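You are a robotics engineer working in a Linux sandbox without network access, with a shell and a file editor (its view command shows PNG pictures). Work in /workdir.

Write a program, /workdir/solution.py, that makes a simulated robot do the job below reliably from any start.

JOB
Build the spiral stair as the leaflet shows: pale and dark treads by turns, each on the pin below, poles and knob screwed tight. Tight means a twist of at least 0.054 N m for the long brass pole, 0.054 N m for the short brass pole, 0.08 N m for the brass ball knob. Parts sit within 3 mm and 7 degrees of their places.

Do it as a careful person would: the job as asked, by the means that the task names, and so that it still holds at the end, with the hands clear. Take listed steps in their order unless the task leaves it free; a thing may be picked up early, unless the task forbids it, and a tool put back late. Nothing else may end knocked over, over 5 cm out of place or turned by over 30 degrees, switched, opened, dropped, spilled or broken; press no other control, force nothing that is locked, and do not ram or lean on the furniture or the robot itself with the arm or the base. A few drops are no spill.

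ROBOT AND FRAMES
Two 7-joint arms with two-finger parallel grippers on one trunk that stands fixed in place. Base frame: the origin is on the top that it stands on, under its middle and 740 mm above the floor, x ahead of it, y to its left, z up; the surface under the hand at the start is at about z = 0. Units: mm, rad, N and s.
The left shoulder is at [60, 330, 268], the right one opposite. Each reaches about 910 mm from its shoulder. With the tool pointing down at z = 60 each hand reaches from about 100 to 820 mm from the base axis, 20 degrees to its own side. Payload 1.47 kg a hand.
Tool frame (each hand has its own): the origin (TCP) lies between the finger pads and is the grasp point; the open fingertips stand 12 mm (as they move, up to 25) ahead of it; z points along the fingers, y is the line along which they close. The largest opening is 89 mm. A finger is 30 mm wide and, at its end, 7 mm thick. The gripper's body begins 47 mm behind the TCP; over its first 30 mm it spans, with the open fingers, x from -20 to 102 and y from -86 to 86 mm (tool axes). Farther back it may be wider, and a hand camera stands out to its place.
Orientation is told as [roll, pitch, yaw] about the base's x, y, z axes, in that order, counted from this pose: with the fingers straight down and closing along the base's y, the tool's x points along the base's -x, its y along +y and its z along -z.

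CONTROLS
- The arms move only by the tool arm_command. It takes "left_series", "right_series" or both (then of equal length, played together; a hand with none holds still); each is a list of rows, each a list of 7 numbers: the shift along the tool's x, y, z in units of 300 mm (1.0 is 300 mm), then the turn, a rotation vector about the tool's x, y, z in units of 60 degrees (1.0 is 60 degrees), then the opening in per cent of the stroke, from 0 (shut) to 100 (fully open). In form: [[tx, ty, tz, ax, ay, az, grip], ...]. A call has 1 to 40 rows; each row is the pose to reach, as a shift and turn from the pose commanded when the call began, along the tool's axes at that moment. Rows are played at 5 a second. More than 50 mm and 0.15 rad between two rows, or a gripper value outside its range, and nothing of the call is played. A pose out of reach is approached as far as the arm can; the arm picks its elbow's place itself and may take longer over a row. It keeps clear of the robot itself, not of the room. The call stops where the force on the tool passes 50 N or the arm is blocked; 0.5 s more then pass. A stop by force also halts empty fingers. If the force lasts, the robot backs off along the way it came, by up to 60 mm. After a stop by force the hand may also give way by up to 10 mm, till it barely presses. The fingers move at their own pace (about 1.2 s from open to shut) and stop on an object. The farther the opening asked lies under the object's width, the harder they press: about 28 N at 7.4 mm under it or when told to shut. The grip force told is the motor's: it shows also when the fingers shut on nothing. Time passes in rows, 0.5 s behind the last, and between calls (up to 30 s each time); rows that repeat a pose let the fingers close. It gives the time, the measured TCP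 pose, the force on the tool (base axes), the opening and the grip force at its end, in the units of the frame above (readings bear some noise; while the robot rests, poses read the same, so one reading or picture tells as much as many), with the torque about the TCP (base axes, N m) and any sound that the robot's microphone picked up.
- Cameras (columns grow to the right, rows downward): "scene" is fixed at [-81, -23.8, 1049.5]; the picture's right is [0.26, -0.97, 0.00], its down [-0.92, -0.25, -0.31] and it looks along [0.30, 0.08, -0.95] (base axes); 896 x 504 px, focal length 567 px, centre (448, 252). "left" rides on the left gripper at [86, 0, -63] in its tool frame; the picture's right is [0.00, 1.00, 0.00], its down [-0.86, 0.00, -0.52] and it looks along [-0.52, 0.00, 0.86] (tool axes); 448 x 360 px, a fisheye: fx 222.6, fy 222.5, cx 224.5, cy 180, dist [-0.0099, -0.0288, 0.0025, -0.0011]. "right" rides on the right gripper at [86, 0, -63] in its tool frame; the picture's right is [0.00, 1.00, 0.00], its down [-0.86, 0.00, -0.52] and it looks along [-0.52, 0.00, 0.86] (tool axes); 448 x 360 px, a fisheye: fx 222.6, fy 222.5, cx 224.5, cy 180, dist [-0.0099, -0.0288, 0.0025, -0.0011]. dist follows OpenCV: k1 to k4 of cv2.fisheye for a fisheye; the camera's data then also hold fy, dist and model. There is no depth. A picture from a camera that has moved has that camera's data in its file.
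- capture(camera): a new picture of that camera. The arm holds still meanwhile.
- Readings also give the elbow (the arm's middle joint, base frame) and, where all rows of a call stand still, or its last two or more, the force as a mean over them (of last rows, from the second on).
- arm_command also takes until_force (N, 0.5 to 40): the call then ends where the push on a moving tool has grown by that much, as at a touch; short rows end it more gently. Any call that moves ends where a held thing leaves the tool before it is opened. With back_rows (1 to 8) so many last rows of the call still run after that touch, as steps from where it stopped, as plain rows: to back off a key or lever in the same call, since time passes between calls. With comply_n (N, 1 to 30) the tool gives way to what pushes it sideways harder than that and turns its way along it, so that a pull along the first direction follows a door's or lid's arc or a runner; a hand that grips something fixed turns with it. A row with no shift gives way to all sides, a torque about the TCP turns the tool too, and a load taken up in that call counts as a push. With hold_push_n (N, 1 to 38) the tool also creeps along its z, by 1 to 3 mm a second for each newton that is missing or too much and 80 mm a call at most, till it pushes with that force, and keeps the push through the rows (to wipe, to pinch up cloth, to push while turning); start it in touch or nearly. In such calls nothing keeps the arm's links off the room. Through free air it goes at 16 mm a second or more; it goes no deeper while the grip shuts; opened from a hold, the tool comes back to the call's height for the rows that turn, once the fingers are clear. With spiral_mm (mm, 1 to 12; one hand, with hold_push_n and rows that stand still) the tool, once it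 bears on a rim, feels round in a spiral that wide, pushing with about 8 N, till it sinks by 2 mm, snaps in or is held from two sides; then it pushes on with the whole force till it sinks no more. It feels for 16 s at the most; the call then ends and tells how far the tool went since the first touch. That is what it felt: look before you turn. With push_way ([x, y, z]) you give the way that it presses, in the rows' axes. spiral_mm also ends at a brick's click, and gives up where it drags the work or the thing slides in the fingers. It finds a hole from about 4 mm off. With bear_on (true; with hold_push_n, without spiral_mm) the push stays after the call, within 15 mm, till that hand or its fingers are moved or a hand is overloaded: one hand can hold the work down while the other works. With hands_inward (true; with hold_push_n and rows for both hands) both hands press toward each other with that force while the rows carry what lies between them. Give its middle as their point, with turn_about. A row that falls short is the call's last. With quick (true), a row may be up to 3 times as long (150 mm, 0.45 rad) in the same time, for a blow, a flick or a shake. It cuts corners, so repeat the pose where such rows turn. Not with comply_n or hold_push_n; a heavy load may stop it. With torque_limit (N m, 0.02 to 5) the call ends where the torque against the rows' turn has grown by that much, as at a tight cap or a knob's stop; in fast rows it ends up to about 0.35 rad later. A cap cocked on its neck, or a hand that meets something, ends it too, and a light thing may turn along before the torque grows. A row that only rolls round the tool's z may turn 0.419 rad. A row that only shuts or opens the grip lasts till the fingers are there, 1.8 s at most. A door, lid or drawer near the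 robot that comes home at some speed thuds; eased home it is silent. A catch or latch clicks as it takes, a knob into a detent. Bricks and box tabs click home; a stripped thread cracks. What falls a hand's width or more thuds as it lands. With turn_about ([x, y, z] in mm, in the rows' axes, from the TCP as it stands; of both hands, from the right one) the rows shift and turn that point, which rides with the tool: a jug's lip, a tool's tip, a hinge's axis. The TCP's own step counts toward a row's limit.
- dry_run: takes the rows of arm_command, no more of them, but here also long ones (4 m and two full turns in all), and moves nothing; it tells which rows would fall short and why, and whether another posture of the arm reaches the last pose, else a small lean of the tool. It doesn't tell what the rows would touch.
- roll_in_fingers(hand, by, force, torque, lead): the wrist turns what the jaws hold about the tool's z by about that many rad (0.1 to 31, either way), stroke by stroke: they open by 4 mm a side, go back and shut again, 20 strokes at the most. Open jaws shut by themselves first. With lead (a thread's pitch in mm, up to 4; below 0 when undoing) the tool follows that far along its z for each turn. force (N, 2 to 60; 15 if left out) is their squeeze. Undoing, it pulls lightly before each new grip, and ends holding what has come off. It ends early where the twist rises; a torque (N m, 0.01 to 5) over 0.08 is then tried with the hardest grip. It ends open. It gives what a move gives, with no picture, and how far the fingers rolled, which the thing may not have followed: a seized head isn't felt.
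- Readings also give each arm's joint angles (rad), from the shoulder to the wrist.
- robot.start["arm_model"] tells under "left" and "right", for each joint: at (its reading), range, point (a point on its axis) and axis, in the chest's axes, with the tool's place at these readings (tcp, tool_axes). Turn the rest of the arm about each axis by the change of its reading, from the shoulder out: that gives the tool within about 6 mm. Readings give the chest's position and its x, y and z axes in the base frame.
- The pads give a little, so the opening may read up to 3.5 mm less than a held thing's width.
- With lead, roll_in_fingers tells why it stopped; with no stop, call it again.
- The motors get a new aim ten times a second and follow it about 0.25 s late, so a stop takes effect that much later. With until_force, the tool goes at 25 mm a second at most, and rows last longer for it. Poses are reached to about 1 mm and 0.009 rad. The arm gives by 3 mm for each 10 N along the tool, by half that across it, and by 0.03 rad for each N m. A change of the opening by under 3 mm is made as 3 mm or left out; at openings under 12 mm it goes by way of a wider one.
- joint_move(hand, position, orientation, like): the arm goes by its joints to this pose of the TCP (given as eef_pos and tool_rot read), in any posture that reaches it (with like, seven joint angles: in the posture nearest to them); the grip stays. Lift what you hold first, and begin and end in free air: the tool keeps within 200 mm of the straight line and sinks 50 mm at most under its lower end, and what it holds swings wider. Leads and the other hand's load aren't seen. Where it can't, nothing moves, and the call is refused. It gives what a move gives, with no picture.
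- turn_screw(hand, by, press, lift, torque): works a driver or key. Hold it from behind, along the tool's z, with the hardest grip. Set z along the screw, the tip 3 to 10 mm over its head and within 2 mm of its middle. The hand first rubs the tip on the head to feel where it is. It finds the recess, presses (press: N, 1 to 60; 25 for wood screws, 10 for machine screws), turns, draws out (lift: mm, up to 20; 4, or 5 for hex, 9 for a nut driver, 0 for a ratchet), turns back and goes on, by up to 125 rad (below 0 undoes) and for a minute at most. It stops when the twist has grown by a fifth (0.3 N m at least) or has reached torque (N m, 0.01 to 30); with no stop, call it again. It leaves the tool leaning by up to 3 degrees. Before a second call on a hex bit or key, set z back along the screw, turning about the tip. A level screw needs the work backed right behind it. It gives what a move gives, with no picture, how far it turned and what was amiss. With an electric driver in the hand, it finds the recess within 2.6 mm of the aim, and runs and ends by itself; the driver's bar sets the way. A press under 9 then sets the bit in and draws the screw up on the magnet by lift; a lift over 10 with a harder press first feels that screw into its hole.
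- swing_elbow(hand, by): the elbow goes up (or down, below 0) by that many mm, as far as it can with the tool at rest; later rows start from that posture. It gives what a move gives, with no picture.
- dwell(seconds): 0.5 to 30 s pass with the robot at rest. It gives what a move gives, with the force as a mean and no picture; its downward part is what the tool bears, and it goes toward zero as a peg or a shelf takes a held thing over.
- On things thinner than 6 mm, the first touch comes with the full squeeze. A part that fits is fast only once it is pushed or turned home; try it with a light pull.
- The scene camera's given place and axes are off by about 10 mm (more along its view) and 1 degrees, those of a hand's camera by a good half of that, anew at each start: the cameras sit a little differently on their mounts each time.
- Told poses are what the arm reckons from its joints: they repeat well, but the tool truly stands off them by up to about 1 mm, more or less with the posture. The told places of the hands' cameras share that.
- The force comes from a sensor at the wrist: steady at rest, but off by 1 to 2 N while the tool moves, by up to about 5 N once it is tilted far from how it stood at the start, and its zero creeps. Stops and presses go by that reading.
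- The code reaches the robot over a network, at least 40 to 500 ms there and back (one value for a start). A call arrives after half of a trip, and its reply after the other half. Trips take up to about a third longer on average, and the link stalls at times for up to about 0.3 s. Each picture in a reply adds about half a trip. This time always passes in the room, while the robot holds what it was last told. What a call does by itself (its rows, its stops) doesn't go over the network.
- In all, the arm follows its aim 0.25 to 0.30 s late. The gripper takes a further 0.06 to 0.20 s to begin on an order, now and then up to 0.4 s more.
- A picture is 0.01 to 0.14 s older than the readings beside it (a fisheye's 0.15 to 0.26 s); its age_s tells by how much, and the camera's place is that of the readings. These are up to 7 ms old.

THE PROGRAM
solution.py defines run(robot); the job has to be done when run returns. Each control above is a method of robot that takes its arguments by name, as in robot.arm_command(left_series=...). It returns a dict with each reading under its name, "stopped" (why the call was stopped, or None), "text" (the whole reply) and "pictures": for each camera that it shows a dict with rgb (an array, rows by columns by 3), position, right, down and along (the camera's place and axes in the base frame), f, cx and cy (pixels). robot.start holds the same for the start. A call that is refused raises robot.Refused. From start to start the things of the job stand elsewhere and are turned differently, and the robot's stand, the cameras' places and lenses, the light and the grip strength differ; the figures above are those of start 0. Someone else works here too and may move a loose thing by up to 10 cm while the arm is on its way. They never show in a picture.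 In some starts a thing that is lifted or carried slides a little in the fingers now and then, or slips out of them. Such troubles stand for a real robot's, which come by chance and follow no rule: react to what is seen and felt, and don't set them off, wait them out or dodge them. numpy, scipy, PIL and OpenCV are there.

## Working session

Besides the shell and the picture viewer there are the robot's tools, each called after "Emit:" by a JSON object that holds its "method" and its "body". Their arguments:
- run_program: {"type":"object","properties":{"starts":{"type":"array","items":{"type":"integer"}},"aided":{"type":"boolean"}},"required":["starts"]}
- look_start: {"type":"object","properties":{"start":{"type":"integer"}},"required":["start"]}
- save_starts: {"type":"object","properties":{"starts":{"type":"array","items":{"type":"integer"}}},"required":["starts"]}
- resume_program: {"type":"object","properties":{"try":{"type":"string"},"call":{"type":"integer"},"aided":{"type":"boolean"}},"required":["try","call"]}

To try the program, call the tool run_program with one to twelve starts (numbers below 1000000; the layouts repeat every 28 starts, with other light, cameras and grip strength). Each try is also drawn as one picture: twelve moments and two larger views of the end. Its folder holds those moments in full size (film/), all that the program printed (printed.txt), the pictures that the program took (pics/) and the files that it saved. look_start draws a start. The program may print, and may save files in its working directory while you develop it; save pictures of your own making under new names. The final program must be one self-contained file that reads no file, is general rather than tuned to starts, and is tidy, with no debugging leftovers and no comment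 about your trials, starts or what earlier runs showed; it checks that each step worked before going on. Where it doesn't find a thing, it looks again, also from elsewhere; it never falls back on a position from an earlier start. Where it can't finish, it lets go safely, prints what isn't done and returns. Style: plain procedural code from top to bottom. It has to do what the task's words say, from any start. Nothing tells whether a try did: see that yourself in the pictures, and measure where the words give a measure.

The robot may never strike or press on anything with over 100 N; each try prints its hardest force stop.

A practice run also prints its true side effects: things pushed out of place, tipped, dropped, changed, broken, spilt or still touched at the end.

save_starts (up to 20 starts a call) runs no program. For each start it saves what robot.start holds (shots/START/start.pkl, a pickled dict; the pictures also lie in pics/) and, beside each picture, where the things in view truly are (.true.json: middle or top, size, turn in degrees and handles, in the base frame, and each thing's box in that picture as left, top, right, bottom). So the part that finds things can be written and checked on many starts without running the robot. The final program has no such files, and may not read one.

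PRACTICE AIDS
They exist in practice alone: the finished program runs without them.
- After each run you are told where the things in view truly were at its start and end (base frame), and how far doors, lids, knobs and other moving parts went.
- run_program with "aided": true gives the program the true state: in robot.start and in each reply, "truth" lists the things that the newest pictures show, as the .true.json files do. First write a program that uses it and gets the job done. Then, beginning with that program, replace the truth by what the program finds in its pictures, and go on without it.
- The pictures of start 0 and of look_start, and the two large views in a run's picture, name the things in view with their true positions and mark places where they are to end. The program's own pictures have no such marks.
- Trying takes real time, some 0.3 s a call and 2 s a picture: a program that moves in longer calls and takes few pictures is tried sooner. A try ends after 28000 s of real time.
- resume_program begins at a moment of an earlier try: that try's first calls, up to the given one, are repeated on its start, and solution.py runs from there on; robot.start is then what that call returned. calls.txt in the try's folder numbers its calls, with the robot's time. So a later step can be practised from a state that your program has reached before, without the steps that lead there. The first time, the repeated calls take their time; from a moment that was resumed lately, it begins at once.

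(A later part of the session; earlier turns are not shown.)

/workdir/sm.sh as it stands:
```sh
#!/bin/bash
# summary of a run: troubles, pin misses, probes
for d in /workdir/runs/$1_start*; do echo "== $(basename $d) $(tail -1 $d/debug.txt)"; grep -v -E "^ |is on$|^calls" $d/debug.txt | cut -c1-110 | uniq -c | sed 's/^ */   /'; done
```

Emit:
{"method": "run_program", "body": {"starts": [155,156,157,158,159,160,161,162,163,164,165,166], "aided": true}}

```text
start 155: the program ran to its end; ended at 1837 s after 709 calls; force stops 0; side effects: none; picture: runs/045_start155/film.png
truly, at the start (base frame, mm): pale maple tread middle [151.0, -215.0, 34.0], turned 28.0 degrees; dark walnut tread middle [260.0, 170.0, 42.0], turned 107.0 degrees; pale maple tread middle [361.0, -122.0, 42.0], turned -15.0 degrees; dark walnut tread middle [466.0, 278.0, 42.0], turned -15.0 degrees; pale maple tread middle [465.0, 102.0, 42.0], turned 110.0 degrees; dark walnut tread middle [202.0, -117.0, 42.0], turned 80.0 degrees; pale maple tread middle [256.0, 278.0, 42.0], turned -15.0 degrees; dark walnut tread middle [337.0, -231.0, 42.0], turned 148.0 degrees; pale maple tread middle [466.0, -122.0, 42.0], turned -15.0 degrees; dark walnut tread middle [361.0, 278.0, 42.0], turned -15.0 degrees; pale maple tread middle [361.0, 178.0, 42.0], turned -15.0 degrees; railed landing middle [478.0, -268.0, 45.0], turned 26.0 degrees; long brass pole middle [438.0, 365.0, 74.0], turned 90.0 degrees; short brass pole middle [382.0, 365.0, 58.0], turned 90.0 degrees; brass ball knob middle [290.0, 365.0, 26.0], turned 90.0 degrees; slate plinth middle [325.0, 20.0, 29.0], turned -90.0 degrees
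truly, at the end (base frame, mm): pale maple tread middle [324.0, 53.0, 240.0], turned 63.0 degrees; dark walnut tread middle [341.0, -7.0, 156.0], turned -88.0 degrees; pale maple tread middle [297.0, 5.0, 105.0], turned -180.0 degrees; dark walnut tread middle [340.0, 49.0, 223.0], turned 32.0 degrees; pale maple tread middle [298.0, 37.0, 71.0], turned 119.0 degrees; dark walnut tread middle [293.0, 21.0, 88.0], turned 150.0 degrees; pale maple tread middle [352.0, 37.0, 206.0], turned 2.0 degrees; dark walnut tread middle [309.0, -7.0, 122.0], turned -149.0 degrees; pale maple tread middle [325.0, -11.0, 139.0], turned -119.0 degrees; dark walnut tread middle [357.0, 21.0, 189.0], turned -28.0 degrees; pale maple tread middle [353.0, 5.0, 172.0], turned -58.0 degrees; railed landing middle [295.0, 48.0, 259.0], turned 93.0 degrees; short brass pole middle [325.0, 20.0, 206.0], turned 74.0 degrees; brass ball knob middle [325.0, 20.0, 261.0], turned 73.0 degrees; teal t-shirt middle [303.0, 545.0, 34.0], its own corners (two of the hem, then the upper outer ends) [[372.0, 545.0, 2.0], [316.0, 545.0, 1.0], [275.0, 639.0, 1.0], [362.0, 463.0, 5.0]], the middle of its top edge [212.0, 550.0, 2.0], 21% lying open; yellow duster middle [384.0, -495.0, 16.0], its own corners [[398.0, -522.0, 1.0], [309.0, -489.0, 1.0], [392.0, -546.0, 21.0], [520.0, -530.0, 1.0]], 28% lying open
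END calls 709 real 1813 left 0

start 156: the program ran to its end; ended at 1631 s after 613 calls; force stops 0; side effects: none; picture: runs/045_start156/film.png
truly, at the start (base frame, mm): pale maple tread middle [187.0, -332.0, 40.0], turned -101.0 degrees; dark walnut tread middle [256.0, 78.0, 42.0], turned -15.0 degrees; pale maple tread middle [361.0, -222.0, 42.0], turned -15.0 degrees; dark walnut tread middle [466.0, 178.0, 42.0], turned -15.0 degrees; pale maple tread middle [466.0, 78.0, 42.0], turned -15.0 degrees; dark walnut tread middle [176.0, -196.0, 39.0], turned -9.0 degrees; pale maple tread middle [256.0, 178.0, 42.0], turned -15.0 degrees; dark walnut tread middle [361.0, -322.0, 42.0], turned -15.0 degrees; pale maple tread middle [466.0, -222.0, 42.0], turned -15.0 degrees; dark walnut tread middle [361.0, 178.0, 42.0], turned -15.0 degrees; pale maple tread middle [363.0, 57.0, 42.0], turned -96.0 degrees; railed landing middle [511.0, -415.0, 45.0], turned -20.0 degrees; long brass pole middle [438.0, 265.0, 74.0], turned 90.0 degrees; short brass pole middle [382.0, 265.0, 58.0], turned 90.0 degrees; brass ball knob middle [266.0, 300.0, 21.0], turned -87.0 degrees; slate plinth middle [325.0, -80.0, 29.0], turned -90.0 degrees
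truly, at the end (base frame, mm): pale maple tread middle [323.0, -47.0, 240.0], turned 63.0 degrees; dark walnut tread middle [293.0, -80.0, 88.0], turned 151.0 degrees; pale maple tread middle [297.0, -64.0, 71.0], turned 120.0 degrees; dark walnut tread middle [356.0, -79.0, 189.0], turned -27.0 degrees; pale maple tread middle [352.0, -95.0, 172.0], turned -57.0 degrees; dark walnut tread middle [309.0, -108.0, 122.0], turned -148.0 degrees; pale maple tread middle [352.0, -63.0, 206.0], turned 3.0 degrees; dark walnut tread middle [339.0, -51.0, 223.0], turned 33.0 degrees; pale maple tread middle [325.0, -112.0, 139.0], turned -118.0 degrees; dark walnut tread middle [341.0, -107.0, 156.0], turned -88.0 degrees; pale maple tread middle [297.0, -96.0, 105.0], turned -178.0 degrees; railed landing middle [294.0, -52.0, 259.0], turned 93.0 degrees; short brass pole middle [324.0, -80.0, 206.0], turned 73.0 degrees; brass ball knob middle [324.0, -80.0, 261.0], turned 178.0 degrees; teal t-shirt middle [304.0, 445.0, 34.0], its own corners (two of the hem, then the upper outer ends) [[373.0, 445.0, 2.0], [316.0, 445.0, 1.0], [275.0, 539.0, 1.0], [363.0, 363.0, 5.0]], the middle of its top edge [213.0, 450.0, 2.0], 21% lying open; yellow duster middle [384.0, -595.0, 16.0], its own corners [[398.0, -623.0, 1.0], [309.0, -589.0, 1.0], [391.0, -646.0, 21.0], [520.0, -630.0, 1.0]], 28% lying open
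END calls 613 real 1765 left 0

start 157: the program ran to its end; ended at 1532 s after 589 calls; force stops 0; side effects: none; picture: runs/045_start157/film.png
truly, at the start (base frame, mm): pale maple tread middle [247.0, -344.0, 42.0], turned 173.0 degrees; dark walnut tread middle [256.0, 78.0, 42.0], turned -15.0 degrees; pale maple tread middle [361.0, -222.0, 42.0], turned -15.0 degrees; dark walnut tread middle [466.0, 178.0, 42.0], turned -15.0 degrees; pale maple tread middle [472.0, 47.0, 42.0], turned -93.0 degrees; dark walnut tread middle [152.0, -220.0, 32.0], turned 84.0 degrees; pale maple tread middle [256.0, 178.0, 42.0], turned -15.0 degrees; dark walnut tread middle [361.0, -322.0, 42.0], turned -15.0 degrees; pale maple tread middle [473.0, -217.0, 42.0], turned 171.0 degrees; dark walnut tread middle [361.0, 178.0, 42.0], turned -15.0 degrees; pale maple tread middle [361.0, 78.0, 42.0], turned -15.0 degrees; railed landing middle [508.0, -411.0, 45.0], turned -163.0 degrees; long brass pole middle [438.0, 265.0, 74.0], turned 90.0 degrees; short brass pole middle [382.0, 265.0, 58.0], turned 90.0 degrees; brass ball knob middle [295.0, 338.0, 16.0], turned 86.0 degrees; slate plinth middle [325.0, -80.0, 29.0], turned -90.0 degrees
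truly, at the end (base frame, mm): pale maple tread middle [351.0, -97.0, 172.0], turned -59.0 degrees; dark walnut tread middle [291.0, -81.0, 88.0], turned 150.0 degrees; pale maple tread middle [295.0, -65.0, 71.0], turned 120.0 degrees; dark walnut tread middle [339.0, -53.0, 223.0], turned 31.0 degrees; pale maple tread middle [323.0, -113.0, 139.0], turned -119.0 degrees; dark walnut tread middle [307.0, -109.0, 122.0], turned -149.0 degrees; pale maple tread middle [351.0, -65.0, 206.0], turned 1.0 degrees; dark walnut tread middle [339.0, -109.0, 156.0], turned -89.0 degrees; pale maple tread middle [323.0, -49.0, 240.0], turned 62.0 degrees; dark walnut tread middle [355.0, -81.0, 189.0], turned -29.0 degrees; pale maple tread middle [295.0, -97.0, 105.0], turned -180.0 degrees; railed landing middle [293.0, -53.0, 259.0], turned 91.0 degrees; short brass pole middle [323.0, -81.0, 206.0], turned 90.0 degrees; brass ball knob middle [323.0, -81.0, 261.0], turned 72.0 degrees; teal t-shirt middle [304.0, 445.0, 34.0], its own corners (two of the hem, then the upper outer ends) [[373.0, 445.0, 2.0], [316.0, 445.0, 1.0], [275.0, 539.0, 1.0], [363.0, 363.0, 5.0]], the middle of its top edge [213.0, 450.0, 2.0], 21% lying open; yellow duster middle [384.0, -595.0, 16.0], its own corners [[398.0, -623.0, 1.0], [309.0, -589.0, 1.0], [391.0, -646.0, 21.0], [520.0, -630.0, 1.0]], 28% lying open
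END calls 589 real 1661 left 0

start 158: the program ran to its end; ended at 1538 s after 634 calls; force stops 0; side effects: none; picture: runs/045_start158/film.png
truly, at the start (base frame, mm): pale maple tread middle [159.0, -231.0, 32.0], turned 179.0 degrees; dark walnut tread middle [256.0, 178.0, 42.0], turned -15.0 degrees; pale maple tread middle [361.0, -122.0, 42.0], turned -15.0 degrees; dark walnut tread middle [466.0, 278.0, 42.0], turned -15.0 degrees; pale maple tread middle [479.0, 179.0, 42.0], turned 5.0 degrees; dark walnut tread middle [171.0, -118.0, 38.0], turned -47.0 degrees; pale maple tread middle [256.0, 278.0, 42.0], turned -15.0 degrees; dark walnut tread middle [361.0, -222.0, 42.0], turned -15.0 degrees; pale maple tread middle [470.0, -149.0, 42.0], turned -146.0 degrees; dark walnut tread middle [361.0, 278.0, 42.0], turned -15.0 degrees; pale maple tread middle [361.0, 178.0, 42.0], turned -15.0 degrees; railed landing middle [282.0, -330.0, 45.0], turned 179.0 degrees; long brass pole middle [438.0, 365.0, 74.0], turned 90.0 degrees; short brass pole middle [382.0, 365.0, 58.0], turned 90.0 degrees; brass ball knob middle [319.0, 416.0, 21.0], turned 27.0 degrees; slate plinth middle [325.0, 20.0, 29.0], turned -90.0 degrees
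truly, at the end (base frame, mm): pale maple tread middle [324.0, 54.0, 240.0], turned 63.0 degrees; dark walnut tread middle [293.0, 21.0, 88.0], turned 150.0 degrees; pale maple tread middle [297.0, 37.0, 71.0], turned 120.0 degrees; dark walnut tread middle [340.0, 50.0, 223.0], turned 33.0 degrees; pale maple tread middle [325.0, -11.0, 139.0], turned -118.0 degrees; dark walnut tread middle [341.0, -6.0, 156.0], turned -87.0 degrees; pale maple tread middle [352.0, 38.0, 206.0], turned 3.0 degrees; dark walnut tread middle [309.0, -7.0, 122.0], turned -148.0 degrees; pale maple tread middle [353.0, 6.0, 172.0], turned -57.0 degrees; dark walnut tread middle [357.0, 22.0, 189.0], turned -27.0 degrees; pale maple tread middle [297.0, 5.0, 105.0], turned -179.0 degrees; railed landing middle [295.0, 48.0, 259.0], turned 93.0 degrees; short brass pole middle [325.0, 21.0, 206.0], turned 76.0 degrees; brass ball knob middle [325.0, 21.0, 261.0], turned -19.0 degrees; teal t-shirt middle [303.0, 545.0, 34.0], its own corners (two of the hem, then the upper outer ends) [[372.0, 545.0, 2.0], [316.0, 545.0, 1.0], [275.0, 639.0, 1.0], [362.0, 463.0, 5.0]], the middle of its top edge [212.0, 550.0, 2.0], 21% lying open; yellow duster middle [384.0, -495.0, 16.0], its own corners [[398.0, -522.0, 1.0], [309.0, -489.0, 1.0], [392.0, -546.0, 21.0], [520.0, -530.0, 1.0]], 28% lying open
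END calls 634 real 1647 left 0

start 159: the program ran to its end; ended at 2063 s after 915 calls; force stops 0; side effects: none; picture: runs/045_start159/film.png
truly, at the start (base frame, mm): pale maple tread middle [167.0, -243.0, 38.0], turned -18.0 degrees; dark walnut tread middle [256.0, 178.0, 42.0], turned -15.0 degrees; pale maple tread middle [361.0, -122.0, 42.0], turned -15.0 degrees; dark walnut tread middle [466.0, 278.0, 42.0], turned -15.0 degrees; pale maple tread middle [466.0, 178.0, 42.0], turned -15.0 degrees; dark walnut tread middle [174.0, -63.0, 38.0], turned 108.0 degrees; pale maple tread middle [256.0, 278.0, 42.0], turned -15.0 degrees; dark walnut tread middle [361.0, -222.0, 42.0], turned -15.0 degrees; pale maple tread middle [463.0, -107.0, 42.0], turned -122.0 degrees; dark walnut tread middle [361.0, 278.0, 42.0], turned -15.0 degrees; pale maple tread middle [361.0, 178.0, 42.0], turned -15.0 degrees; railed landing middle [476.0, -268.0, 45.0], turned 94.0 degrees; long brass pole middle [438.0, 365.0, 74.0], turned 90.0 degrees; short brass pole middle [382.0, 365.0, 58.0], turned 90.0 degrees; brass ball knob middle [337.0, 407.0, 21.0], turned -171.0 degrees; stair leaflet middle [640.0, 86.0, 133.0], turned -89.0 degrees
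truly, at the end (base frame, mm): pale maple tread middle [325.0, 53.0, 241.0], turned 61.0 degrees; dark walnut tread middle [309.0, -8.0, 121.0], turned -148.0 degrees; pale maple tread middle [297.0, 37.0, 71.0], turned 120.0 degrees; dark walnut tread middle [341.0, 49.0, 224.0], turned 31.0 degrees; pale maple tread middle [353.0, 4.0, 172.0], turned -58.0 degrees; dark walnut tread middle [293.0, 20.0, 88.0], turned 151.0 degrees; pale maple tread middle [353.0, 36.0, 207.0], turned 2.0 degrees; dark walnut tread middle [357.0, 20.0, 189.0], turned -28.0 degrees; pale maple tread middle [297.0, 4.0, 105.0], turned -179.0 degrees; dark walnut tread middle [341.0, -8.0, 155.0], turned -88.0 degrees; pale maple tread middle [325.0, -12.0, 138.0], turned -118.0 degrees; railed landing middle [459.0, -360.0, 45.0], turned 57.0 degrees; short brass pole middle [325.0, 20.0, 206.0], turned 50.0 degrees; brass ball knob middle [337.0, 407.0, 21.0], turned -171.0 degrees; teal t-shirt middle [304.0, 545.0, 34.0], its own corners (two of the hem, then the upper outer ends) [[373.0, 545.0, 2.0], [316.0, 545.0, 1.0], [275.0, 639.0, 1.0], [363.0, 463.0, 5.0]], the middle of its top edge [213.0, 550.0, 2.0], 21% lying open; yellow duster middle [384.0, -495.0, 16.0], its own corners [[398.0, -523.0, 1.0], [309.0, -489.0, 1.0], [391.0, -546.0, 21.0], [520.0, -530.0, 1.0]], 28% lying open
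END calls 915 real 2084 left 2

start 160: the program ran to its end; ended at 1417 s after 580 calls; force stops 0; side effects: none; picture: runs/045_start160/film.png
truly, at the start (base frame, mm): pale maple tread middle [175.0, -218.0, 38.0], turned -68.0 degrees; dark walnut tread middle [256.0, 178.0, 42.0], turned -15.0 degrees; pale maple tread middle [361.0, -122.0, 42.0], turned -15.0 degrees; dark walnut tread middle [461.0, 281.0, 42.0], turned 82.0 degrees; pale maple tread middle [498.0, 148.0, 42.0], turned -97.0 degrees; dark walnut tread middle [182.0, -32.0, 38.0], turned 80.0 degrees; pale maple tread middle [256.0, 278.0, 42.0], turned -15.0 degrees; dark walnut tread middle [361.0, -222.0, 42.0], turned -15.0 degrees; pale maple tread middle [466.0, -122.0, 42.0], turned -15.0 degrees; dark walnut tread middle [361.0, 278.0, 42.0], turned -15.0 degrees; pale maple tread middle [361.0, 178.0, 42.0], turned -15.0 degrees; railed landing middle [470.0, -288.0, 45.0], turned 170.0 degrees; long brass pole middle [438.0, 365.0, 74.0], turned 90.0 degrees; short brass pole middle [382.0, 365.0, 58.0], turned 90.0 degrees; brass ball knob middle [322.0, 377.0, 21.0], turned -48.0 degrees; teal t-shirt middle [303.0, 545.0, 34.0], its own corners (two of the hem, then the upper outer ends) [[372.0, 545.0, 2.0], [316.0, 545.0, 1.0], [275.0, 639.0, 1.0], [362.0, 463.0, 5.0]], the middle of its top edge [212.0, 550.0, 2.0], 21% lying open
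truly, at the end (base frame, mm): pale maple tread middle [323.0, 52.0, 240.0], turned 62.0 degrees; dark walnut tread middle [307.0, -8.0, 122.0], turned -148.0 degrees; pale maple tread middle [296.0, 36.0, 71.0], turned 120.0 degrees; dark walnut tread middle [340.0, -8.0, 156.0], turned -88.0 degrees; pale maple tread middle [351.0, 4.0, 172.0], turned -58.0 degrees; dark walnut tread middle [291.0, 20.0, 88.0], turned 150.0 degrees; pale maple tread middle [351.0, 36.0, 206.0], turned 2.0 degrees; dark walnut tread middle [355.0, 20.0, 189.0], turned -28.0 degrees; pale maple tread middle [296.0, 4.0, 105.0], turned -179.0 degrees; dark walnut tread middle [339.0, 48.0, 223.0], turned 32.0 degrees; pale maple tread middle [324.0, -12.0, 139.0], turned -118.0 degrees; railed landing middle [293.0, 47.0, 259.0], turned 92.0 degrees; short brass pole middle [323.0, 20.0, 206.0], turned 90.0 degrees; brass ball knob middle [323.0, 20.0, 261.0], turned 175.0 degrees; teal t-shirt middle [303.0, 545.0, 34.0], its own corners (two of the hem, then the upper outer ends) [[372.0, 545.0, 2.0], [316.0, 545.0, 1.0], [275.0, 639.0, 1.0], [362.0, 463.0, 5.0]], the middle of its top edge [212.0, 550.0, 2.0], 21% lying open; yellow duster middle [384.0, -495.0, 16.0], its own corners [[398.0, -522.0, 1.0], [309.0, -489.0, 1.0], [392.0, -546.0, 21.0], [520.0, -530.0, 1.0]], 28% lying open
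END calls 580 real 1578 left 0

start 161: the program ran to its end; ended at 2288 s after 988 calls; force stops 0; side effects: none; picture: runs/045_start161/film.png
truly, at the start (base frame, mm): pale maple tread middle [244.0, -341.0, 42.0], turned 80.0 degrees; dark walnut tread middle [179.0, 22.0, 39.0], turned -7.0 degrees; pale maple tread middle [361.0, -222.0, 42.0], turned -15.0 degrees; dark walnut tread middle [466.0, 178.0, 42.0], turned -15.0 degrees; pale maple tread middle [466.0, 78.0, 42.0], turned -15.0 degrees; dark walnut tread middle [179.0, -204.0, 39.0], turned 112.0 degrees; pale maple tread middle [256.0, 178.0, 42.0], turned -15.0 degrees; dark walnut tread middle [361.0, -322.0, 42.0], turned -15.0 degrees; pale maple tread middle [474.0, -108.0, 42.0], turned -10.0 degrees; dark walnut tread middle [361.0, 178.0, 42.0], turned -15.0 degrees; pale maple tread middle [361.0, 78.0, 42.0], turned -15.0 degrees; railed landing middle [509.0, -391.0, 45.0], turned -114.0 degrees; long brass pole middle [438.0, 265.0, 74.0], turned 90.0 degrees; short brass pole middle [382.0, 265.0, 58.0], turned 90.0 degrees; brass ball knob middle [258.0, 264.0, 21.0], turned 66.0 degrees; stair leaflet middle [639.0, -70.0, 133.0], turned -88.0 degrees
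truly, at the end (base frame, mm): pale maple tread middle [324.0, -44.0, 240.0], turned 60.0 degrees; dark walnut tread middle [307.0, -103.0, 122.0], turned -150.0 degrees; pale maple tread middle [296.0, -91.0, 105.0], turned 179.0 degrees; dark walnut tread middle [340.0, -48.0, 223.0], turned 30.0 degrees; pale maple tread middle [351.0, -93.0, 172.0], turned -60.0 degrees; dark walnut tread middle [292.0, -75.0, 88.0], turned 149.0 degrees; pale maple tread middle [352.0, -61.0, 206.0], turned 0.0 degrees; dark walnut tread middle [339.0, -104.0, 156.0], turned -90.0 degrees; pale maple tread middle [323.0, -108.0, 139.0], turned -120.0 degrees; dark walnut tread middle [356.0, -77.0, 189.0], turned -30.0 degrees; pale maple tread middle [297.0, -59.0, 71.0], turned 118.0 degrees; railed landing middle [295.0, -48.0, 259.0], turned 90.0 degrees; short brass pole middle [324.0, -76.0, 206.0], turned -101.0 degrees; brass ball knob middle [324.0, -76.0, 261.0], turned 177.0 degrees; teal t-shirt middle [303.0, 445.0, 34.0], its own corners (two of the hem, then the upper outer ends) [[372.0, 445.0, 2.0], [316.0, 445.0, 1.0], [275.0, 539.0, 1.0], [362.0, 363.0, 5.0]], the middle of its top edge [212.0, 450.0, 2.0], 21% lying open; yellow duster middle [384.0, -595.0, 16.0], its own corners [[398.0, -622.0, 1.0], [309.0, -589.0, 1.0], [392.0, -646.0, 21.0], [520.0, -630.0, 1.0]], 28% lying open
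END calls 988 real 2357 left 0

start 162: the program ran to its end; ended at 1607 s after 591 calls; force stops 0; side effects: none; picture: runs/045_start162/film.png
truly, at the start (base frame, mm): pale maple tread middle [256.0, -322.0, 42.0], turned -15.0 degrees; dark walnut tread middle [256.0, 78.0, 42.0], turned -15.0 degrees; pale maple tread middle [361.0, -222.0, 42.0], turned -15.0 degrees; dark walnut tread middle [472.0, 191.0, 42.0], turned 84.0 degrees; pale maple tread middle [466.0, 78.0, 42.0], turned -15.0 degrees; dark walnut tread middle [179.0, -222.0, 39.0], turned -78.0 degrees; pale maple tread middle [256.0, 178.0, 42.0], turned -15.0 degrees; dark walnut tread middle [406.0, -325.0, 42.0], turned -102.0 degrees; pale maple tread middle [469.0, -147.0, 42.0], turned -41.0 degrees; dark walnut tread middle [389.0, 174.0, 42.0], turned -103.0 degrees; pale maple tread middle [361.0, 78.0, 42.0], turned -15.0 degrees; railed landing middle [281.0, -423.0, 45.0], turned -169.0 degrees; long brass pole middle [438.0, 265.0, 74.0], turned 90.0 degrees; short brass pole middle [382.0, 265.0, 58.0], turned 90.0 degrees; brass ball knob middle [273.0, 246.0, 21.0], turned 147.0 degrees; slate plinth middle [325.0, -80.0, 29.0], turned -90.0 degrees
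truly, at the end (base frame, mm): pale maple tread middle [324.0, -48.0, 240.0], turned 62.0 degrees; dark walnut tread middle [292.0, -81.0, 88.0], turned 150.0 degrees; dark walnut tread middle [341.0, -108.0, 156.0], turned -88.0 degrees; pale maple tread middle [352.0, -96.0, 172.0], turned -58.0 degrees; dark walnut tread middle [340.0, -52.0, 223.0], turned 32.0 degrees; pale maple tread middle [352.0, -64.0, 206.0], turned 2.0 degrees; dark walnut tread middle [308.0, -108.0, 122.0], turned -149.0 degrees; pale maple tread middle [297.0, -97.0, 105.0], turned -179.0 degrees; dark walnut tread middle [356.0, -80.0, 189.0], turned -28.0 degrees; pale maple tread middle [325.0, -113.0, 139.0], turned -118.0 degrees; railed landing middle [294.0, -53.0, 259.0], turned 92.0 degrees; short brass pole middle [324.0, -81.0, 206.0], turned 89.0 degrees; brass ball knob middle [324.0, -81.0, 261.0], turned -177.0 degrees; teal t-shirt middle [304.0, 445.0, 34.0], its own corners (two of the hem, then the upper outer ends) [[373.0, 445.0, 2.0], [316.0, 445.0, 1.0], [275.0, 539.0, 1.0], [363.0, 363.0, 5.0]], the middle of its top edge [213.0, 450.0, 2.0], 21% lying open; yellow duster middle [384.0, -595.0, 16.0], its own corners [[398.0, -623.0, 1.0], [309.0, -589.0, 1.0], [391.0, -646.0, 21.0], [520.0, -630.0, 1.0]], 28% lying open
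END calls 591 real 1708 left 0

start 163: the program ran to its end; ended at 1770 s after 746 calls; force stops 0; side effects: none; picture: runs/045_start163/film.png
truly, at the start (base frame, mm): pale maple tread middle [234.0, -343.0, 42.0], turned 30.0 degrees; dark walnut tread middle [262.0, 61.0, 42.0], turned 179.0 degrees; pale maple tread middle [362.0, -233.0, 42.0], turned -172.0 degrees; dark walnut tread middle [505.0, 207.0, 42.0], turned 163.0 degrees; pale maple tread middle [466.0, 78.0, 42.0], turned -15.0 degrees; dark walnut tread middle [163.0, -226.0, 36.0], turned 42.0 degrees; pale maple tread middle [256.0, 178.0, 42.0], turned -15.0 degrees; dark walnut tread middle [361.0, -322.0, 42.0], turned -15.0 degrees; pale maple tread middle [493.0, -198.0, 42.0], turned 87.0 degrees; dark walnut tread middle [361.0, 178.0, 42.0], turned -15.0 degrees; pale maple tread middle [361.0, 78.0, 42.0], turned -15.0 degrees; railed landing middle [511.0, -406.0, 45.0], turned -163.0 degrees; long brass pole middle [438.0, 265.0, 74.0], turned 90.0 degrees; short brass pole middle [382.0, 265.0, 58.0], turned 90.0 degrees; brass ball knob middle [301.0, 315.0, 21.0], turned -11.0 degrees; slate plinth middle [325.0, -80.0, 29.0], turned -90.0 degrees
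truly, at the end (base frame, mm): pale maple tread middle [324.0, -48.0, 240.0], turned 63.0 degrees; dark walnut tread middle [292.0, -80.0, 88.0], turned 150.0 degrees; pale maple tread middle [297.0, -64.0, 71.0], turned 120.0 degrees; dark walnut tread middle [309.0, -108.0, 122.0], turned -148.0 degrees; pale maple tread middle [353.0, -95.0, 172.0], turned -58.0 degrees; dark walnut tread middle [341.0, -107.0, 156.0], turned -88.0 degrees; pale maple tread middle [352.0, -63.0, 206.0], turned 3.0 degrees; dark walnut tread middle [340.0, -52.0, 223.0], turned 32.0 degrees; pale maple tread middle [325.0, -112.0, 139.0], turned -118.0 degrees; dark walnut tread middle [357.0, -79.0, 189.0], turned -28.0 degrees; pale maple tread middle [297.0, -96.0, 105.0], turned -179.0 degrees; railed landing middle [294.0, -52.0, 259.0], turned 93.0 degrees; short brass pole middle [324.0, -80.0, 206.0], turned 91.0 degrees; brass ball knob middle [324.0, -80.0, 261.0], turned 136.0 degrees; teal t-shirt middle [304.0, 445.0, 34.0], its own corners (two of the hem, then the upper outer ends) [[373.0, 445.0, 2.0], [316.0, 445.0, 1.0], [275.0, 539.0, 1.0], [363.0, 363.0, 5.0]], the middle of its top edge [213.0, 450.0, 2.0], 21% lying open; yellow duster middle [384.0, -595.0, 16.0], its own corners [[398.0, -623.0, 1.0], [309.0, -589.0, 1.0], [391.0, -646.0, 21.0], [520.0, -630.0, 1.0]], 28% lying open
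END calls 746 real 1842 left 0

start 164: the program ran to its end; ended at 1528 s after 616 calls; force stops 0; side effects: none; picture: runs/045_start164/film.png
truly, at the start (base frame, mm): pale maple tread middle [223.0, -296.0, 42.0], turned 7.0 degrees; dark walnut tread middle [250.0, 112.0, 42.0], turned 82.0 degrees; pale maple tread middle [361.0, -172.0, 42.0], turned -15.0 degrees; dark walnut tread middle [475.0, 188.0, 42.0], turned -160.0 degrees; pale maple tread middle [462.0, 49.0, 42.0], turned -116.0 degrees; dark walnut tread middle [169.0, -208.0, 32.0], turned 91.0 degrees; pale maple tread middle [256.0, 228.0, 42.0], turned -15.0 degrees; dark walnut tread middle [367.0, -293.0, 42.0], turned 110.0 degrees; pale maple tread middle [484.0, -208.0, 42.0], turned 165.0 degrees; dark walnut tread middle [361.0, 228.0, 42.0], turned -15.0 degrees; pale maple tread middle [367.0, 143.0, 42.0], turned 173.0 degrees; railed landing middle [473.0, -348.0, 45.0], turned -71.0 degrees; long brass pole middle [438.0, 315.0, 74.0], turned 90.0 degrees; short brass pole middle [382.0, 315.0, 58.0], turned 90.0 degrees; brass ball knob middle [284.0, 360.0, 21.0], turned 179.0 degrees; teal t-shirt middle [304.0, 495.0, 34.0], its own corners (two of the hem, then the upper outer ends) [[373.0, 495.0, 2.0], [316.0, 495.0, 1.0], [275.0, 589.0, 1.0], [363.0, 413.0, 5.0]], the middle of its top edge [213.0, 500.0, 2.0], 21% lying open
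truly, at the end (base frame, mm): pale maple tread middle [324.0, 2.0, 240.0], turned 62.0 degrees; dark walnut tread middle [341.0, -58.0, 156.0], turned -88.0 degrees; pale maple tread middle [297.0, -14.0, 71.0], turned 120.0 degrees; dark walnut tread middle [309.0, -58.0, 122.0], turned -149.0 degrees; pale maple tread middle [297.0, -46.0, 105.0], turned -179.0 degrees; dark walnut tread middle [356.0, -30.0, 189.0], turned -28.0 degrees; pale maple tread middle [352.0, -14.0, 206.0], turned 2.0 degrees; dark walnut tread middle [293.0, -30.0, 88.0], turned 150.0 degrees; pale maple tread middle [352.0, -46.0, 172.0], turned -58.0 degrees; dark walnut tread middle [340.0, -2.0, 223.0], turned 32.0 degrees; pale maple tread middle [325.0, -62.0, 139.0], turned -118.0 degrees; railed landing middle [295.0, -3.0, 259.0], turned 92.0 degrees; short brass pole middle [324.0, -30.0, 206.0], turned 82.0 degrees; brass ball knob middle [324.0, -30.0, 261.0], turned 137.0 degrees; teal t-shirt middle [304.0, 495.0, 34.0], its own corners (two of the hem, then the upper outer ends) [[373.0, 495.0, 2.0], [316.0, 495.0, 1.0], [275.0, 589.0, 1.0], [363.0, 413.0, 5.0]], the middle of its top edge [213.0, 500.0, 2.0], 21% lying open; yellow duster middle [384.0, -545.0, 16.0], its own corners [[398.0, -573.0, 1.0], [309.0, -539.0, 1.0], [391.0, -596.0, 21.0], [520.0, -580.0, 1.0]], 28% lying open
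END calls 616 real 1542 left 0

start 165: the program ran to its end; ended at 1878 s after 778 calls; force stops 0; side effects: none; picture: runs/045_start165/film.png
truly, at the start (base frame, mm): pale maple tread middle [256.0, -322.0, 42.0], turned -15.0 degrees; dark walnut tread middle [165.0, 25.0, 34.0], turned 76.0 degrees; pale maple tread middle [361.0, -222.0, 42.0], turned -15.0 degrees; dark walnut tread middle [472.0, 153.0, 42.0], turned 7.0 degrees; pale maple tread middle [480.0, -4.0, 42.0], turned -50.0 degrees; dark walnut tread middle [181.0, -157.0, 39.0], turned -1.0 degrees; pale maple tread middle [256.0, 178.0, 42.0], turned -15.0 degrees; dark walnut tread middle [361.0, -322.0, 42.0], turned -15.0 degrees; pale maple tread middle [469.0, -193.0, 42.0], turned 50.0 degrees; dark walnut tread middle [361.0, 178.0, 42.0], turned -15.0 degrees; pale maple tread middle [361.0, 78.0, 42.0], turned -15.0 degrees; railed landing middle [412.0, -429.0, 45.0], turned -148.0 degrees; long brass pole middle [438.0, 265.0, 74.0], turned 90.0 degrees; short brass pole middle [382.0, 265.0, 58.0], turned 90.0 degrees; brass ball knob middle [290.0, 265.0, 26.0], turned 90.0 degrees; slate plinth middle [325.0, -80.0, 29.0], turned -90.0 degrees
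truly, at the end (base frame, mm): pale maple tread middle [324.0, -48.0, 240.0], turned 62.0 degrees; dark walnut tread middle [292.0, -80.0, 88.0], turned 150.0 degrees; pale maple tread middle [296.0, -96.0, 105.0], turned -179.0 degrees; dark walnut tread middle [308.0, -108.0, 122.0], turned -149.0 degrees; pale maple tread middle [296.0, -64.0, 71.0], turned 120.0 degrees; dark walnut tread middle [340.0, -108.0, 156.0], turned -88.0 degrees; pale maple tread middle [351.0, -64.0, 206.0], turned 2.0 degrees; dark walnut tread middle [356.0, -80.0, 189.0], turned -28.0 degrees; pale maple tread middle [352.0, -96.0, 172.0], turned -58.0 degrees; dark walnut tread middle [339.0, -52.0, 223.0], turned 32.0 degrees; pale maple tread middle [324.0, -112.0, 139.0], turned -118.0 degrees; railed landing middle [294.0, -53.0, 259.0], turned 92.0 degrees; short brass pole middle [324.0, -80.0, 206.0], turned 86.0 degrees; brass ball knob middle [324.0, -80.0, 261.0], turned 73.0 degrees; teal t-shirt middle [303.0, 445.0, 34.0], its own corners (two of the hem, then the upper outer ends) [[372.0, 445.0, 2.0], [316.0, 445.0, 1.0], [275.0, 539.0, 1.0], [362.0, 363.0, 5.0]], the middle of its top edge [212.0, 450.0, 2.0], 21% lying open; yellow duster middle [384.0, -595.0, 16.0], its own corners [[398.0, -622.0, 1.0], [309.0, -589.0, 1.0], [392.0, -646.0, 21.0], [520.0, -630.0, 1.0]], 28% lying open
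END calls 778 real 1879 left 0

start 166: the program ran to its end; ended at 1640 s after 644 calls; force stops 0; side effects: none; picture: runs/045_start166/film.png
truly, at the start (base frame, mm): pale maple tread middle [191.0, -286.0, 41.0], turned -110.0 degrees; dark walnut tread middle [256.0, 128.0, 42.0], turned -15.0 degrees; pale maple tread middle [361.0, -172.0, 42.0], turned -15.0 degrees; dark walnut tread middle [507.0, 254.0, 42.0], turned -111.0 degrees; pale maple tread middle [482.0, 85.0, 42.0], turned 16.0 degrees; dark walnut tread middle [157.0, -109.0, 32.0], turned -1.0 degrees; pale maple tread middle [256.0, 228.0, 42.0], turned -15.0 degrees; dark walnut tread middle [355.0, -279.0, 42.0], turned -55.0 degrees; pale maple tread middle [475.0, -136.0, 42.0], turned 163.0 degrees; dark walnut tread middle [355.0, 219.0, 42.0], turned -87.0 degrees; pale maple tread middle [361.0, 128.0, 42.0], turned -15.0 degrees; railed landing middle [354.0, -382.0, 45.0], turned -179.0 degrees; long brass pole middle [438.0, 315.0, 74.0], turned 90.0 degrees; short brass pole middle [382.0, 315.0, 58.0], turned 90.0 degrees; brass ball knob middle [320.0, 340.0, 21.0], turned -169.0 degrees; slate plinth middle [325.0, -30.0, 29.0], turned -90.0 degrees
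truly, at the end (base frame, mm): pale maple tread middle [353.0, -14.0, 206.0], turned 1.0 degrees; dark walnut tread middle [293.0, -29.0, 88.0], turned 150.0 degrees; pale maple tread middle [298.0, -14.0, 71.0], turned 119.0 degrees; dark walnut tread middle [341.0, -57.0, 156.0], turned -89.0 degrees; pale maple tread middle [325.0, -62.0, 139.0], turned -119.0 degrees; dark walnut tread middle [341.0, -2.0, 223.0], turned 31.0 degrees; pale maple tread middle [325.0, 3.0, 240.0], turned 62.0 degrees; dark walnut tread middle [309.0, -57.0, 122.0], turned -149.0 degrees; pale maple tread middle [353.0, -46.0, 172.0], turned -59.0 degrees; dark walnut tread middle [357.0, -30.0, 189.0], turned -29.0 degrees; pale maple tread middle [297.0, -45.0, 105.0], turned -180.0 degrees; railed landing middle [295.0, -2.0, 259.0], turned 92.0 degrees; short brass pole middle [325.0, -30.0, 206.0], turned 68.0 degrees; brass ball knob middle [325.0, -30.0, 261.0], turned -168.0 degrees; teal t-shirt middle [303.0, 495.0, 34.0], its own corners (two of the hem, then the upper outer ends) [[372.0, 495.0, 2.0], [316.0, 495.0, 1.0], [275.0, 589.0, 1.0], [362.0, 413.0, 5.0]], the middle of its top edge [212.0, 500.0, 2.0], 21% lying open; yellow duster middle [384.0, -545.0, 16.0], its own corners [[398.0, -572.0, 1.0], [309.0, -539.0, 1.0], [392.0, -596.0, 21.0], [520.0, -580.0, 1.0]], 28% lying open
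END calls 644 real 1673 left 0
```

```bash
cd /workdir; ./sm.sh 045; grep -n "tread 11 is on" -A70 runs/045_start159/debug.txt | cut -c1-230
```

```text
== 045_start155 calls 709 real 1812 robot 1836.8
   1 tread 4: it does not go on; lining it up again
== 045_start156 calls 613 real 1765 robot 1631.0
== 045_start157 calls 589 real 1661 robot 1531.4
== 045_start158 calls 634 real 1647 robot 1537.6
== 045_start159 calls 915 real 2084 robot 2063.3
   1 tread 4: it is no longer where it was
   3 landing: the landing slipped out of the fingers
   9 landing: no hand has room to take it
   1 Stopping: too many tries at the landing went wrong. Not done: landing, knob.
== 045_start160 calls 580 real 1577 robot 1417.2
== 045_start161 calls 988 real 2357 robot 2287.7
   2 tread 4: the tread slipped out of the fingers
   1 short pole: the thread does not take; lining it up again
   1 short pole: it does not go on
   1 tread 8: the tread slipped out of the fingers
== 045_start162 calls 591 real 1708 robot 1606.4
   1 tread 11: the tread slipped out of the fingers
== 045_start163 calls 746 real 1842 robot 1769.7
   1 tread 5: it is no longer where it was
   1 tread 8: the tread slipped out of the fingers
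== 045_start164 calls 616 real 1542 robot 1527.9
== 045_start165 calls 778 real 1879 robot 1878.2
   1 tread 1: the tread slipped out of the fingers
   1 tread 1: it has slid so that the hand would meet the pole; lining it up again
   1 tread 1: it has slid so that the hand would meet the pole
   1 tread 11: the tread slipped out of the fingers
   1 knob: the knob slipped out of the fingers
== 045_start166 calls 644 real 1673 robot 1640.2
   1 tread 2: it is no longer where it was
167:tread 11 is on
168-  [552] choose landing: [505.8, -294.9, 9.6] y93.8 l0.9 0.8s right y170 l28 w24
169-  [561] pick_up [505.1, -294.9, 8.9] y94.2 l0.2 q0.80 w23.5
170-    562 arm_command ['time: 1251.7', 'stopped in row 4 (right hand): the held thing left the tool; the commanded pose is now the measured one'] [330.1, 419.4, 249.9] [503.1, -310.2, 259.1]
171-landing: the landing slipped out of the fingers
172-  [600] take_stock True 9v 42s stair [325.8, 20.7, 10.0] y1.1 l0.0 lan0.69 kno0.62/l81
173-  [600] choose landing: [465.6, -366.6, 9.4] y50.9 l1.2 1.7s right y-145 l0 w24 to [396.7, -341.3, 10.0] y-0.0 l0.0 > right y-100 l28 w24
174-    611 arm_command ['time: 1350.4', 'stopped in row 5 (right hand): the held thing left the tool; the commanded pose is now the measured one'] [330.4, 419.5, 249.8] [465.9, -366.6, 117.7]
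175-landing: the landing slipped out of the fingers
176-  [650] take_stock True 9v 36s stair [325.6, 20.9, 10.0] y1.3 l0.0 lan0.76 kno0.60/l81
177-  [650] choose landing: [467.0, -377.1, 9.5] y56.3 l0.4 1.3s right y-145 l0 w24 to [396.7, -341.3, 10.0] y-0.0 l0.0 > right y-100 l28 w24
178-    661 arm_command ['time: 1451.8', 'stopped in row 6 (right hand): the held thing left the tool; the commanded pose is now the measured one'] [330.2, 419.4, 249.9] [467.1, -377.1, 118.5]
179-landing: the landing slipped out of the fingers
180-  [700] take_stock True 9v 43s stair [325.7, 20.8, 10.0] y1.3 l0.0 lan0.75 kno0.62/l81
181-landing: no hand has room to take it
182-  [726] take_stock True 6v 33s stair [325.5, 20.9, 10.0] y1.3 l0.0 lan0.61 kno0.61/l81
183-landing: no hand has room to take it
184-  [753] take_stock True 6v 36s stair [325.5, 20.9, 10.0] y1.3 l0.0 lan0.65 kno0.61/l81
185-landing: no hand has room to take it
186-  [779] take_stock True 6v 33s stair [325.5, 20.8, 10.0] y1.3 l0.0 lan0.61 kno0.61/l81
187-landing: no hand has room to take it
188-  [806] take_stock True 6v 30s stair [325.6, 20.8, 10.0] y1.3 l0.0 lan0.64 kno0.63/l81
189-landing: no hand has room to take it
190-  [832] take_stock True 6v 38s stair [325.6, 21.0, 10.0] y1.4 l0.0 lan0.63 kno0.62/l81
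191-landing: no hand has room to take it
192-  [859] take_stock True 6v 32s stair [325.5, 21.0, 10.0] y1.3 l0.0 lan0.63 kno0.61/l81
193-landing: no hand has room to take it
194-  [885] take_stock True 6v 39s stair [325.5, 21.0, 10.0] y1.3 l0.0 lan0.64 kno0.63/l81
195-landing: no hand has room to take it
196-  [912] take_stock True 6v 32s stair [325.5, 21.0, 10.0] y1.3 l0.0 lan0.62 kno0.62/l81
197-landing: no hand has room to take it
198-Stopping: too many tries at the landing went wrong. Not done: landing, knob.
199-calls 915 real 2084 robot 2063.3
```

```bash
cd /workdir; python why2.py 045_start159 760; cat show.py; grep -n "def explain" -A25 mock.py; grep -n "def hand_boxes" -A18 src/a_shapes.py
```

```text
landing [324.96656326  19.79789956] [('landing', [468.0, -399.0, 8.0]), ('knob', [330.0, 394.0, 19.0]), ('holder', [410.0, 366.0, 10.0])]
[ 467.8 -399.4    7.8] 57 1 [-0.01  0.    1.  ]
(-7.1, 'right', 24, -88, 40, {'box0': 18, 'box1': 24, 'box3': 8, 'box7': -7}, True)
(-7.3, 'right', 24, -88, 22, {'box0': 19, 'box1': 18, 'box7': -7}, True)
(-9.1, 'right', 24, -88, 22, {'box0': 16, 'box1': 16, 'box7': -9}, True)
(-9.1, 'right', 24, 92, 22, {'box0': 16, 'box1': 16, 'box7': -9}, True)
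(-10.6, 'right', 24, -88, 40, {'box0': 15, 'box1': 22, 'box3': 5, 'box7': -11}, True)
(-11.6, 'right', 24, -88, 1, {'box0': 17, 'box1': 10, 'box7': -12}, True)
(-11.6, 'right', 24, 92, 1, {'box0': 17, 'box1': 10, 'box7': -12}, True)
(-11.6, 'right', 24, -88, 1, {'box0': 20, 'box1': 12, 'box7': -12}, True)
(-11.6, 'right', 24, 92, 1, {'box0': 20, 'box1': 12, 'box7': -12}, True)
(-13.9, 'right', 24, -108, 40, {'box0': 18, 'box1': 17, 'box3': 16, 'box7': -14}, True)
no hand has room to take it
[]
"""show.py run n1 n2 ... : the logged views with what the program believed next"""
import sys; sys.path.insert(0,'/workdir')
from dev import *
S=lib(); from lib_ import *
def tt(e): return e['truth']['things'] if isinstance(e['truth'],dict) else (e['truth'] or [])
ims=[];lab=[]
for spec in sys.argv[1:]:
    r,ns=spec.split(':'); L=load_log(S,f'/workdir/runs/{r}/log.pkl')
    for n in ns.split(','):
        e=min(L,key=lambda e:abs(e['n']-int(n))); job=e['job']; arm=e['arm']; v=e['view']
        items=[(alone(p.kind),p.pose) for p in job.loose if norm(p.pose[0][:2]-arm.pose[0][:2])<120 and p.kind!=arm.held]
        if arm.held: items=[(alone(arm.held),chain(arm.pose,arm.in_hand))]
        im=full(S,v,items,scale=3); im=im[150:750,372:972]; ims.append(np.ascontiguousarray(im)); lab.append(f"{r[-7:]} {e['n']} {e['where'][-2]}")
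        print(r,e['n'],e['where'][-2],np.round(arm.pose[0]),[(t['name'][:9],t['centre'],t['yaw'],t['tilt']) for t in tt(e) if 'tilt' in t and norm(np.array(t['centre'][:2])-arm.pose[0][:2])<70][:3])
montage(ims,3,0.75 if len(ims)>2 else 1,labels=lab)
35:def explain(S,job,arm,q,pose,width,cloud,load=None):
36-    boxes,links=S.hand_boxes(width),S.link_spheres(arm,q); c=S.outward(pose,S.hand_corners(boxes)); probes=np.vstack([np.c_[c,np.zeros(len(c))],links[8:]])
37-    f=lambda a:S.box_gap(boxes,np.c_[S.inward(pose,a[:,:3]),a[:,3]])
38-    x,y,z=(probes[:,:3]-[*job.bench.middle,0]).T; bl=np.max([(215-x)*.875+z*.485,y-225,-241-y],0)
39-    d=dict(hand_cloud=f(cloud),hand_self=f(links[:9]+[0,0,0,10]),arm_cloud=S.sphere_gap(links[8:],cloud),wrist_self=S.sphere_gap(links[18:],links[:8]),leaflet=(np.maximum(bl,probes[:,2]-270)-probes[:,3]).min())
40-    for i,b in enumerate(job.bench.boxes): d['box%d'%i]=S.box_gap(b[None],probes)
41-    return {k:round(float(v)) for k,v in d.items() if v<25}
181:def hand_boxes(width):
182-    """The gripper with its camera as boxes (x0, x1, y0, y1, z0, z1) in the tool's axes."""
183-    half, tip = width / 2, 25 - 13 * (max(width - 30, 0) / 59) ** 2
184-    finger = [[-12.5, 12.5, half, half + 8, tip - 12, tip], [-16, 16, half, half + 13, -45, tip - 6],
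185-              [-8, 8, half, half + 32, -45, tip - 43], [-8, 8, half, min(half + 51, 86), -62, -31]]
186-    other = [[x0, x1, -y1, -y0, z0, z1] for x0, x1, y0, y1, z0, z1 in finger]
187-    body = [[-27, 30, -53, 53, -85, -44], [-38, 38, -53, 53, -160, -85], [-53, 0, -18, 18, -120, -77],
188-            [38, 80, -12, 12, -120, -86], [70, 104, -22, 22, -90, -56]]
189-    return np.array(finger + other + body, float)
190-
191-
```

```bash
cd /workdir; grep -n "tread 7 is on" -A60 runs/045_start161/debug.txt | cut -c1-260
```

```text
118:tread 7 is on
119-  [451] choose short pole: [380.2, 264.5, 10.0] y-0.0 l0.0 0.3s left y30 l0 w12
120-  [461] pick_up [381.8, 265.2, 10.0] y-0.0 l0.0 q0.65 w11.9
121-  [465] see_load q0.63/0.69 d[1.5, -0.4, -0.3] r[-0.5, 5.9, 0.0] w11.9
122-  [465] line_up stair [323.8, -79.7, 10.0] y1.2 l0.0 axis [323.2, -80.4, 158.0] tool [317.0, -82.9, 234.1] y29.9 l174.3
123-  [469] feel True off [0.3, -0.1, 2.8] F[-0.1, 0.2, 0.7] w11.9
124-  [471] feel True off [-0.0, 0.2, 4.0] F[-0.4, 0.1, 0.6] w11.9
125-    472 roll_in_fingers ['time: 1030.8', 'fingers rolled: 6.528', 'strokes: 4', 'stopped: the twist at the wrist rose to the torque asked for'] [319.5, -80.0, 241.4] [331.0, -478.3, 249.7]
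126-short pole: the thread does not take; lining it up again
127-  [480] see_load q0.35/0.60 d[-6.0, 0.5, 0.3] r[-0.3, -2.3, 0.0] w11.9
128-  [480] line_up stair [323.7, -75.1, 10.0] y0.4 l0.0 axis [323.3, -75.8, 158.0] tool [314.6, -79.9, 234.3] y30.1 l176.5
129-  [484] feel True off [-0.4, -0.7, 15.2] F[-0.2, 0.3, 0.7] w11.9
130-  [487] feel True off [0.8, 1.2, 15.1] F[-0.4, 0.2, 0.6] w11.9
131-  [490] feel True off [0.2, -0.7, 15.2] F[0.2, 0.2, 0.8] w11.9
132-  [493] feel True off [-0.4, -0.1, 15.3] F[-0.3, -0.1, 0.6] w11.9
133-  [496] feel True off [0.1, 0.4, 15.1] F[-0.4, 0.2, 0.7] w11.9
134-  [499] feel True off [0.3, -0.2, 15.2] F[-0.4, 0.4, 0.6] w11.9
135-  [502] feel True off [-0.3, -0.5, 15.2] F[-0.7, 0.4, 0.6] w11.9
136-  [505] feel True off [0.5, 0.2, 15.3] F[-0.3, 0.1, 0.5] w11.9
137-  [508] feel True off [0.4, 0.4, 15.3] F[-0.3, 0.3, 0.7] w11.9
138-  [511] feel True off [-0.4, -0.0, 15.1] F[-0.1, 0.5, 0.7] w11.9
139-  [514] feel True off [-0.5, -0.2, 15.1] F[-0.2, 0.5, 0.8] w11.9
140-  [517] feel True off [0.2, -0.2, 15.1] F[-0.3, 0.3, 0.6] w11.9
141-  [520] feel True off [0.7, 0.4, 15.1] F[-0.2, 0.4, 0.5] w11.9
142-  [523] feel True off [0.5, 0.1, 10.2] F[0.8, 0.0, -1.8] w11.9
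143-  [526] feel True off [0.1, 0.4, 10.4] F[0.1, 0.4, 0.2] w11.9
144-  [529] feel True off [-0.6, 0.1, 10.7] F[0.5, 0.9, 0.1] w11.9
145-  [532] feel True off [-0.8, 0.2, 13.6] F[-0.5, 0.8, 0.0] w11.9
146-  [535] feel True off [0.4, -0.8, 15.1] F[-0.6, 0.3, 0.6] w11.9
147-  [538] feel True off [-0.1, -0.0, 15.2] F[-0.3, 0.5, 0.8] w11.9
148-short pole: it does not go on
149-  [546] see_load q0.57/0.63 d[-1.2, -0.3, 3.1] r[-0.0, 0.4, -0.0] w11.9
150-  [549] feel True off [0.4, 0.0, 9.6] F[-0.7, 0.3, 0.3] w11.9
151-  [591] find_fallen short pole at [391.0, -273.0]: none
152-  [591] take_stock False 9v 42s stair [324.4, -74.3, 10.0] y0.6 l0.0 tre0.89P tre0.83D tre0.79P tre0.67D lan0.66 kno0.68/l81
153-  [613] find_fallen short pole at [391.0, -273.0]: [399.7, -265.9, 19.3] y70.7 l92.9 q0.65
154-  [613] take_stock True 15v 45s stair [324.0, -74.7, 10.0] y0.6 l0.0 tre0.89P tre0.83P tre0.81D tre0.76D lan0.66 kno0.73/l81 sho0.65/l93
155-  [613] choose short pole: [399.7, -265.9, 19.3] y70.7 l92.9 1.4s right y-0 l45 w12 to [390.8, -273.3, 10.0] y90.0 l0.0 > right y-0 l0 w12
156-  [628] pick_up [399.8, -266.5, 19.2] y71.4 l92.9 q0.58 w11.9
157-  [633] see_load q0.68/0.72 d[-2.5, 0.3, 2.1] r[-1.0, -1.8, 0.9] w11.9
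158-  [636] feel True off [0.1, 0.3, 7.5] F[-0.4, 0.2, 0.0] w11.9
159-  [647] pick_up [391.0, -270.0, 9.9] y90.1 l0.1 q0.79 w11.9
160-  [654] see_load q0.61/0.61 d[0.3, -0.1, 0.0] r[-0.1, 0.2, 0.0] w11.9
161-  [654] line_up stair [325.2, -74.6, 10.0] y0.1 l0.0 axis [324.5, -75.4, 158.0] tool [324.4, -75.4, 234.9] y-0.2 l179.8
162-  [658] feel True off [1.5, -0.3, 2.7] F[3.0, 0.3, -2.0] w11.9
163-  [660] feel True off [-1.1, 0.1, 4.0] F[-0.4, -0.6, 0.4] w11.9
164-    662 roll_in_fingers ['time: 1500.7', 'fingers rolled: 0.017', 'strokes: 2', 'stopped: the twist at the wrist rose to the torque asked for'] [330.9, 321.6, 250.0] [324.1, -76.2, 234.1]
165-short pole is on
166-  [664] choose tread 8: [328.5, 169.4, 9.7] y-14.1 l0.9 3.4s left y-165 l0 w24 to [413.5, -233.9, 10.0] y-135.0 l0.0 > right y-165 l28 w24
167-    678 arm_command ['time: 1532.5', 'stopped in row 5 (left hand): the held thing left the tool; the commanded pose is now the measured one'] [328.1, 170.8, 116.9] [330.6, -478.2, 250.2]
168-tread 8: the tread slipped out of the fingers
169-  [716] take_stock True 9v 40s stair [323.7, -74.8, 10.0] y-0.3 l0.0 tre0.96P tre0.85D tre0.84D tre0.80P lan0.71 kno0.74/l81
170-  [716] choose tread 8: [321.0, 168.4, 10.7] y-12.3 l1.1 4.4s left y15 l0 w24 to [413.5, -233.9, 10.0] y-135.0 l0.0 > right y-165 l28 w24
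171-  [728] pick_up [321.8, 169.4, 9.0] y-12.5 l0.2 q0.82 w24.1
172-  [735] see_load q0.74/0.75 d[-3.0, -0.6, 0.7] r[-0.9, -0.3, -0.3] w24.1
173-  [738] feel True off [0.1, -0.5, 3.9] F[-0.9, 1.1, 0.9] w24.1
174-  [757] pick_up [416.6, -232.1, 10.0] y-135.8 l0.7 q0.74 w24.1
175-  [761] see_load q0.84/0.84 d[0.8, -0.8, 1.3] r[0.0, 1.0, -0.4] w24.1
176-  [761] line_up stair [323.6, -74.8, 10.0] y0.1 l0.0 axis [322.2, -74.4, 158.0] tool [306.3, -70.9, 188.7] y164.6 l152.9
177-  [765] feel True off [0.4, 0.3, 6.0] F[0.1, -0.9, 0.0] w24.1
178-  [768] feel True off [-0.6, -0.0, 6.0] F[0.5, -0.6, 0.2] w24.1
```

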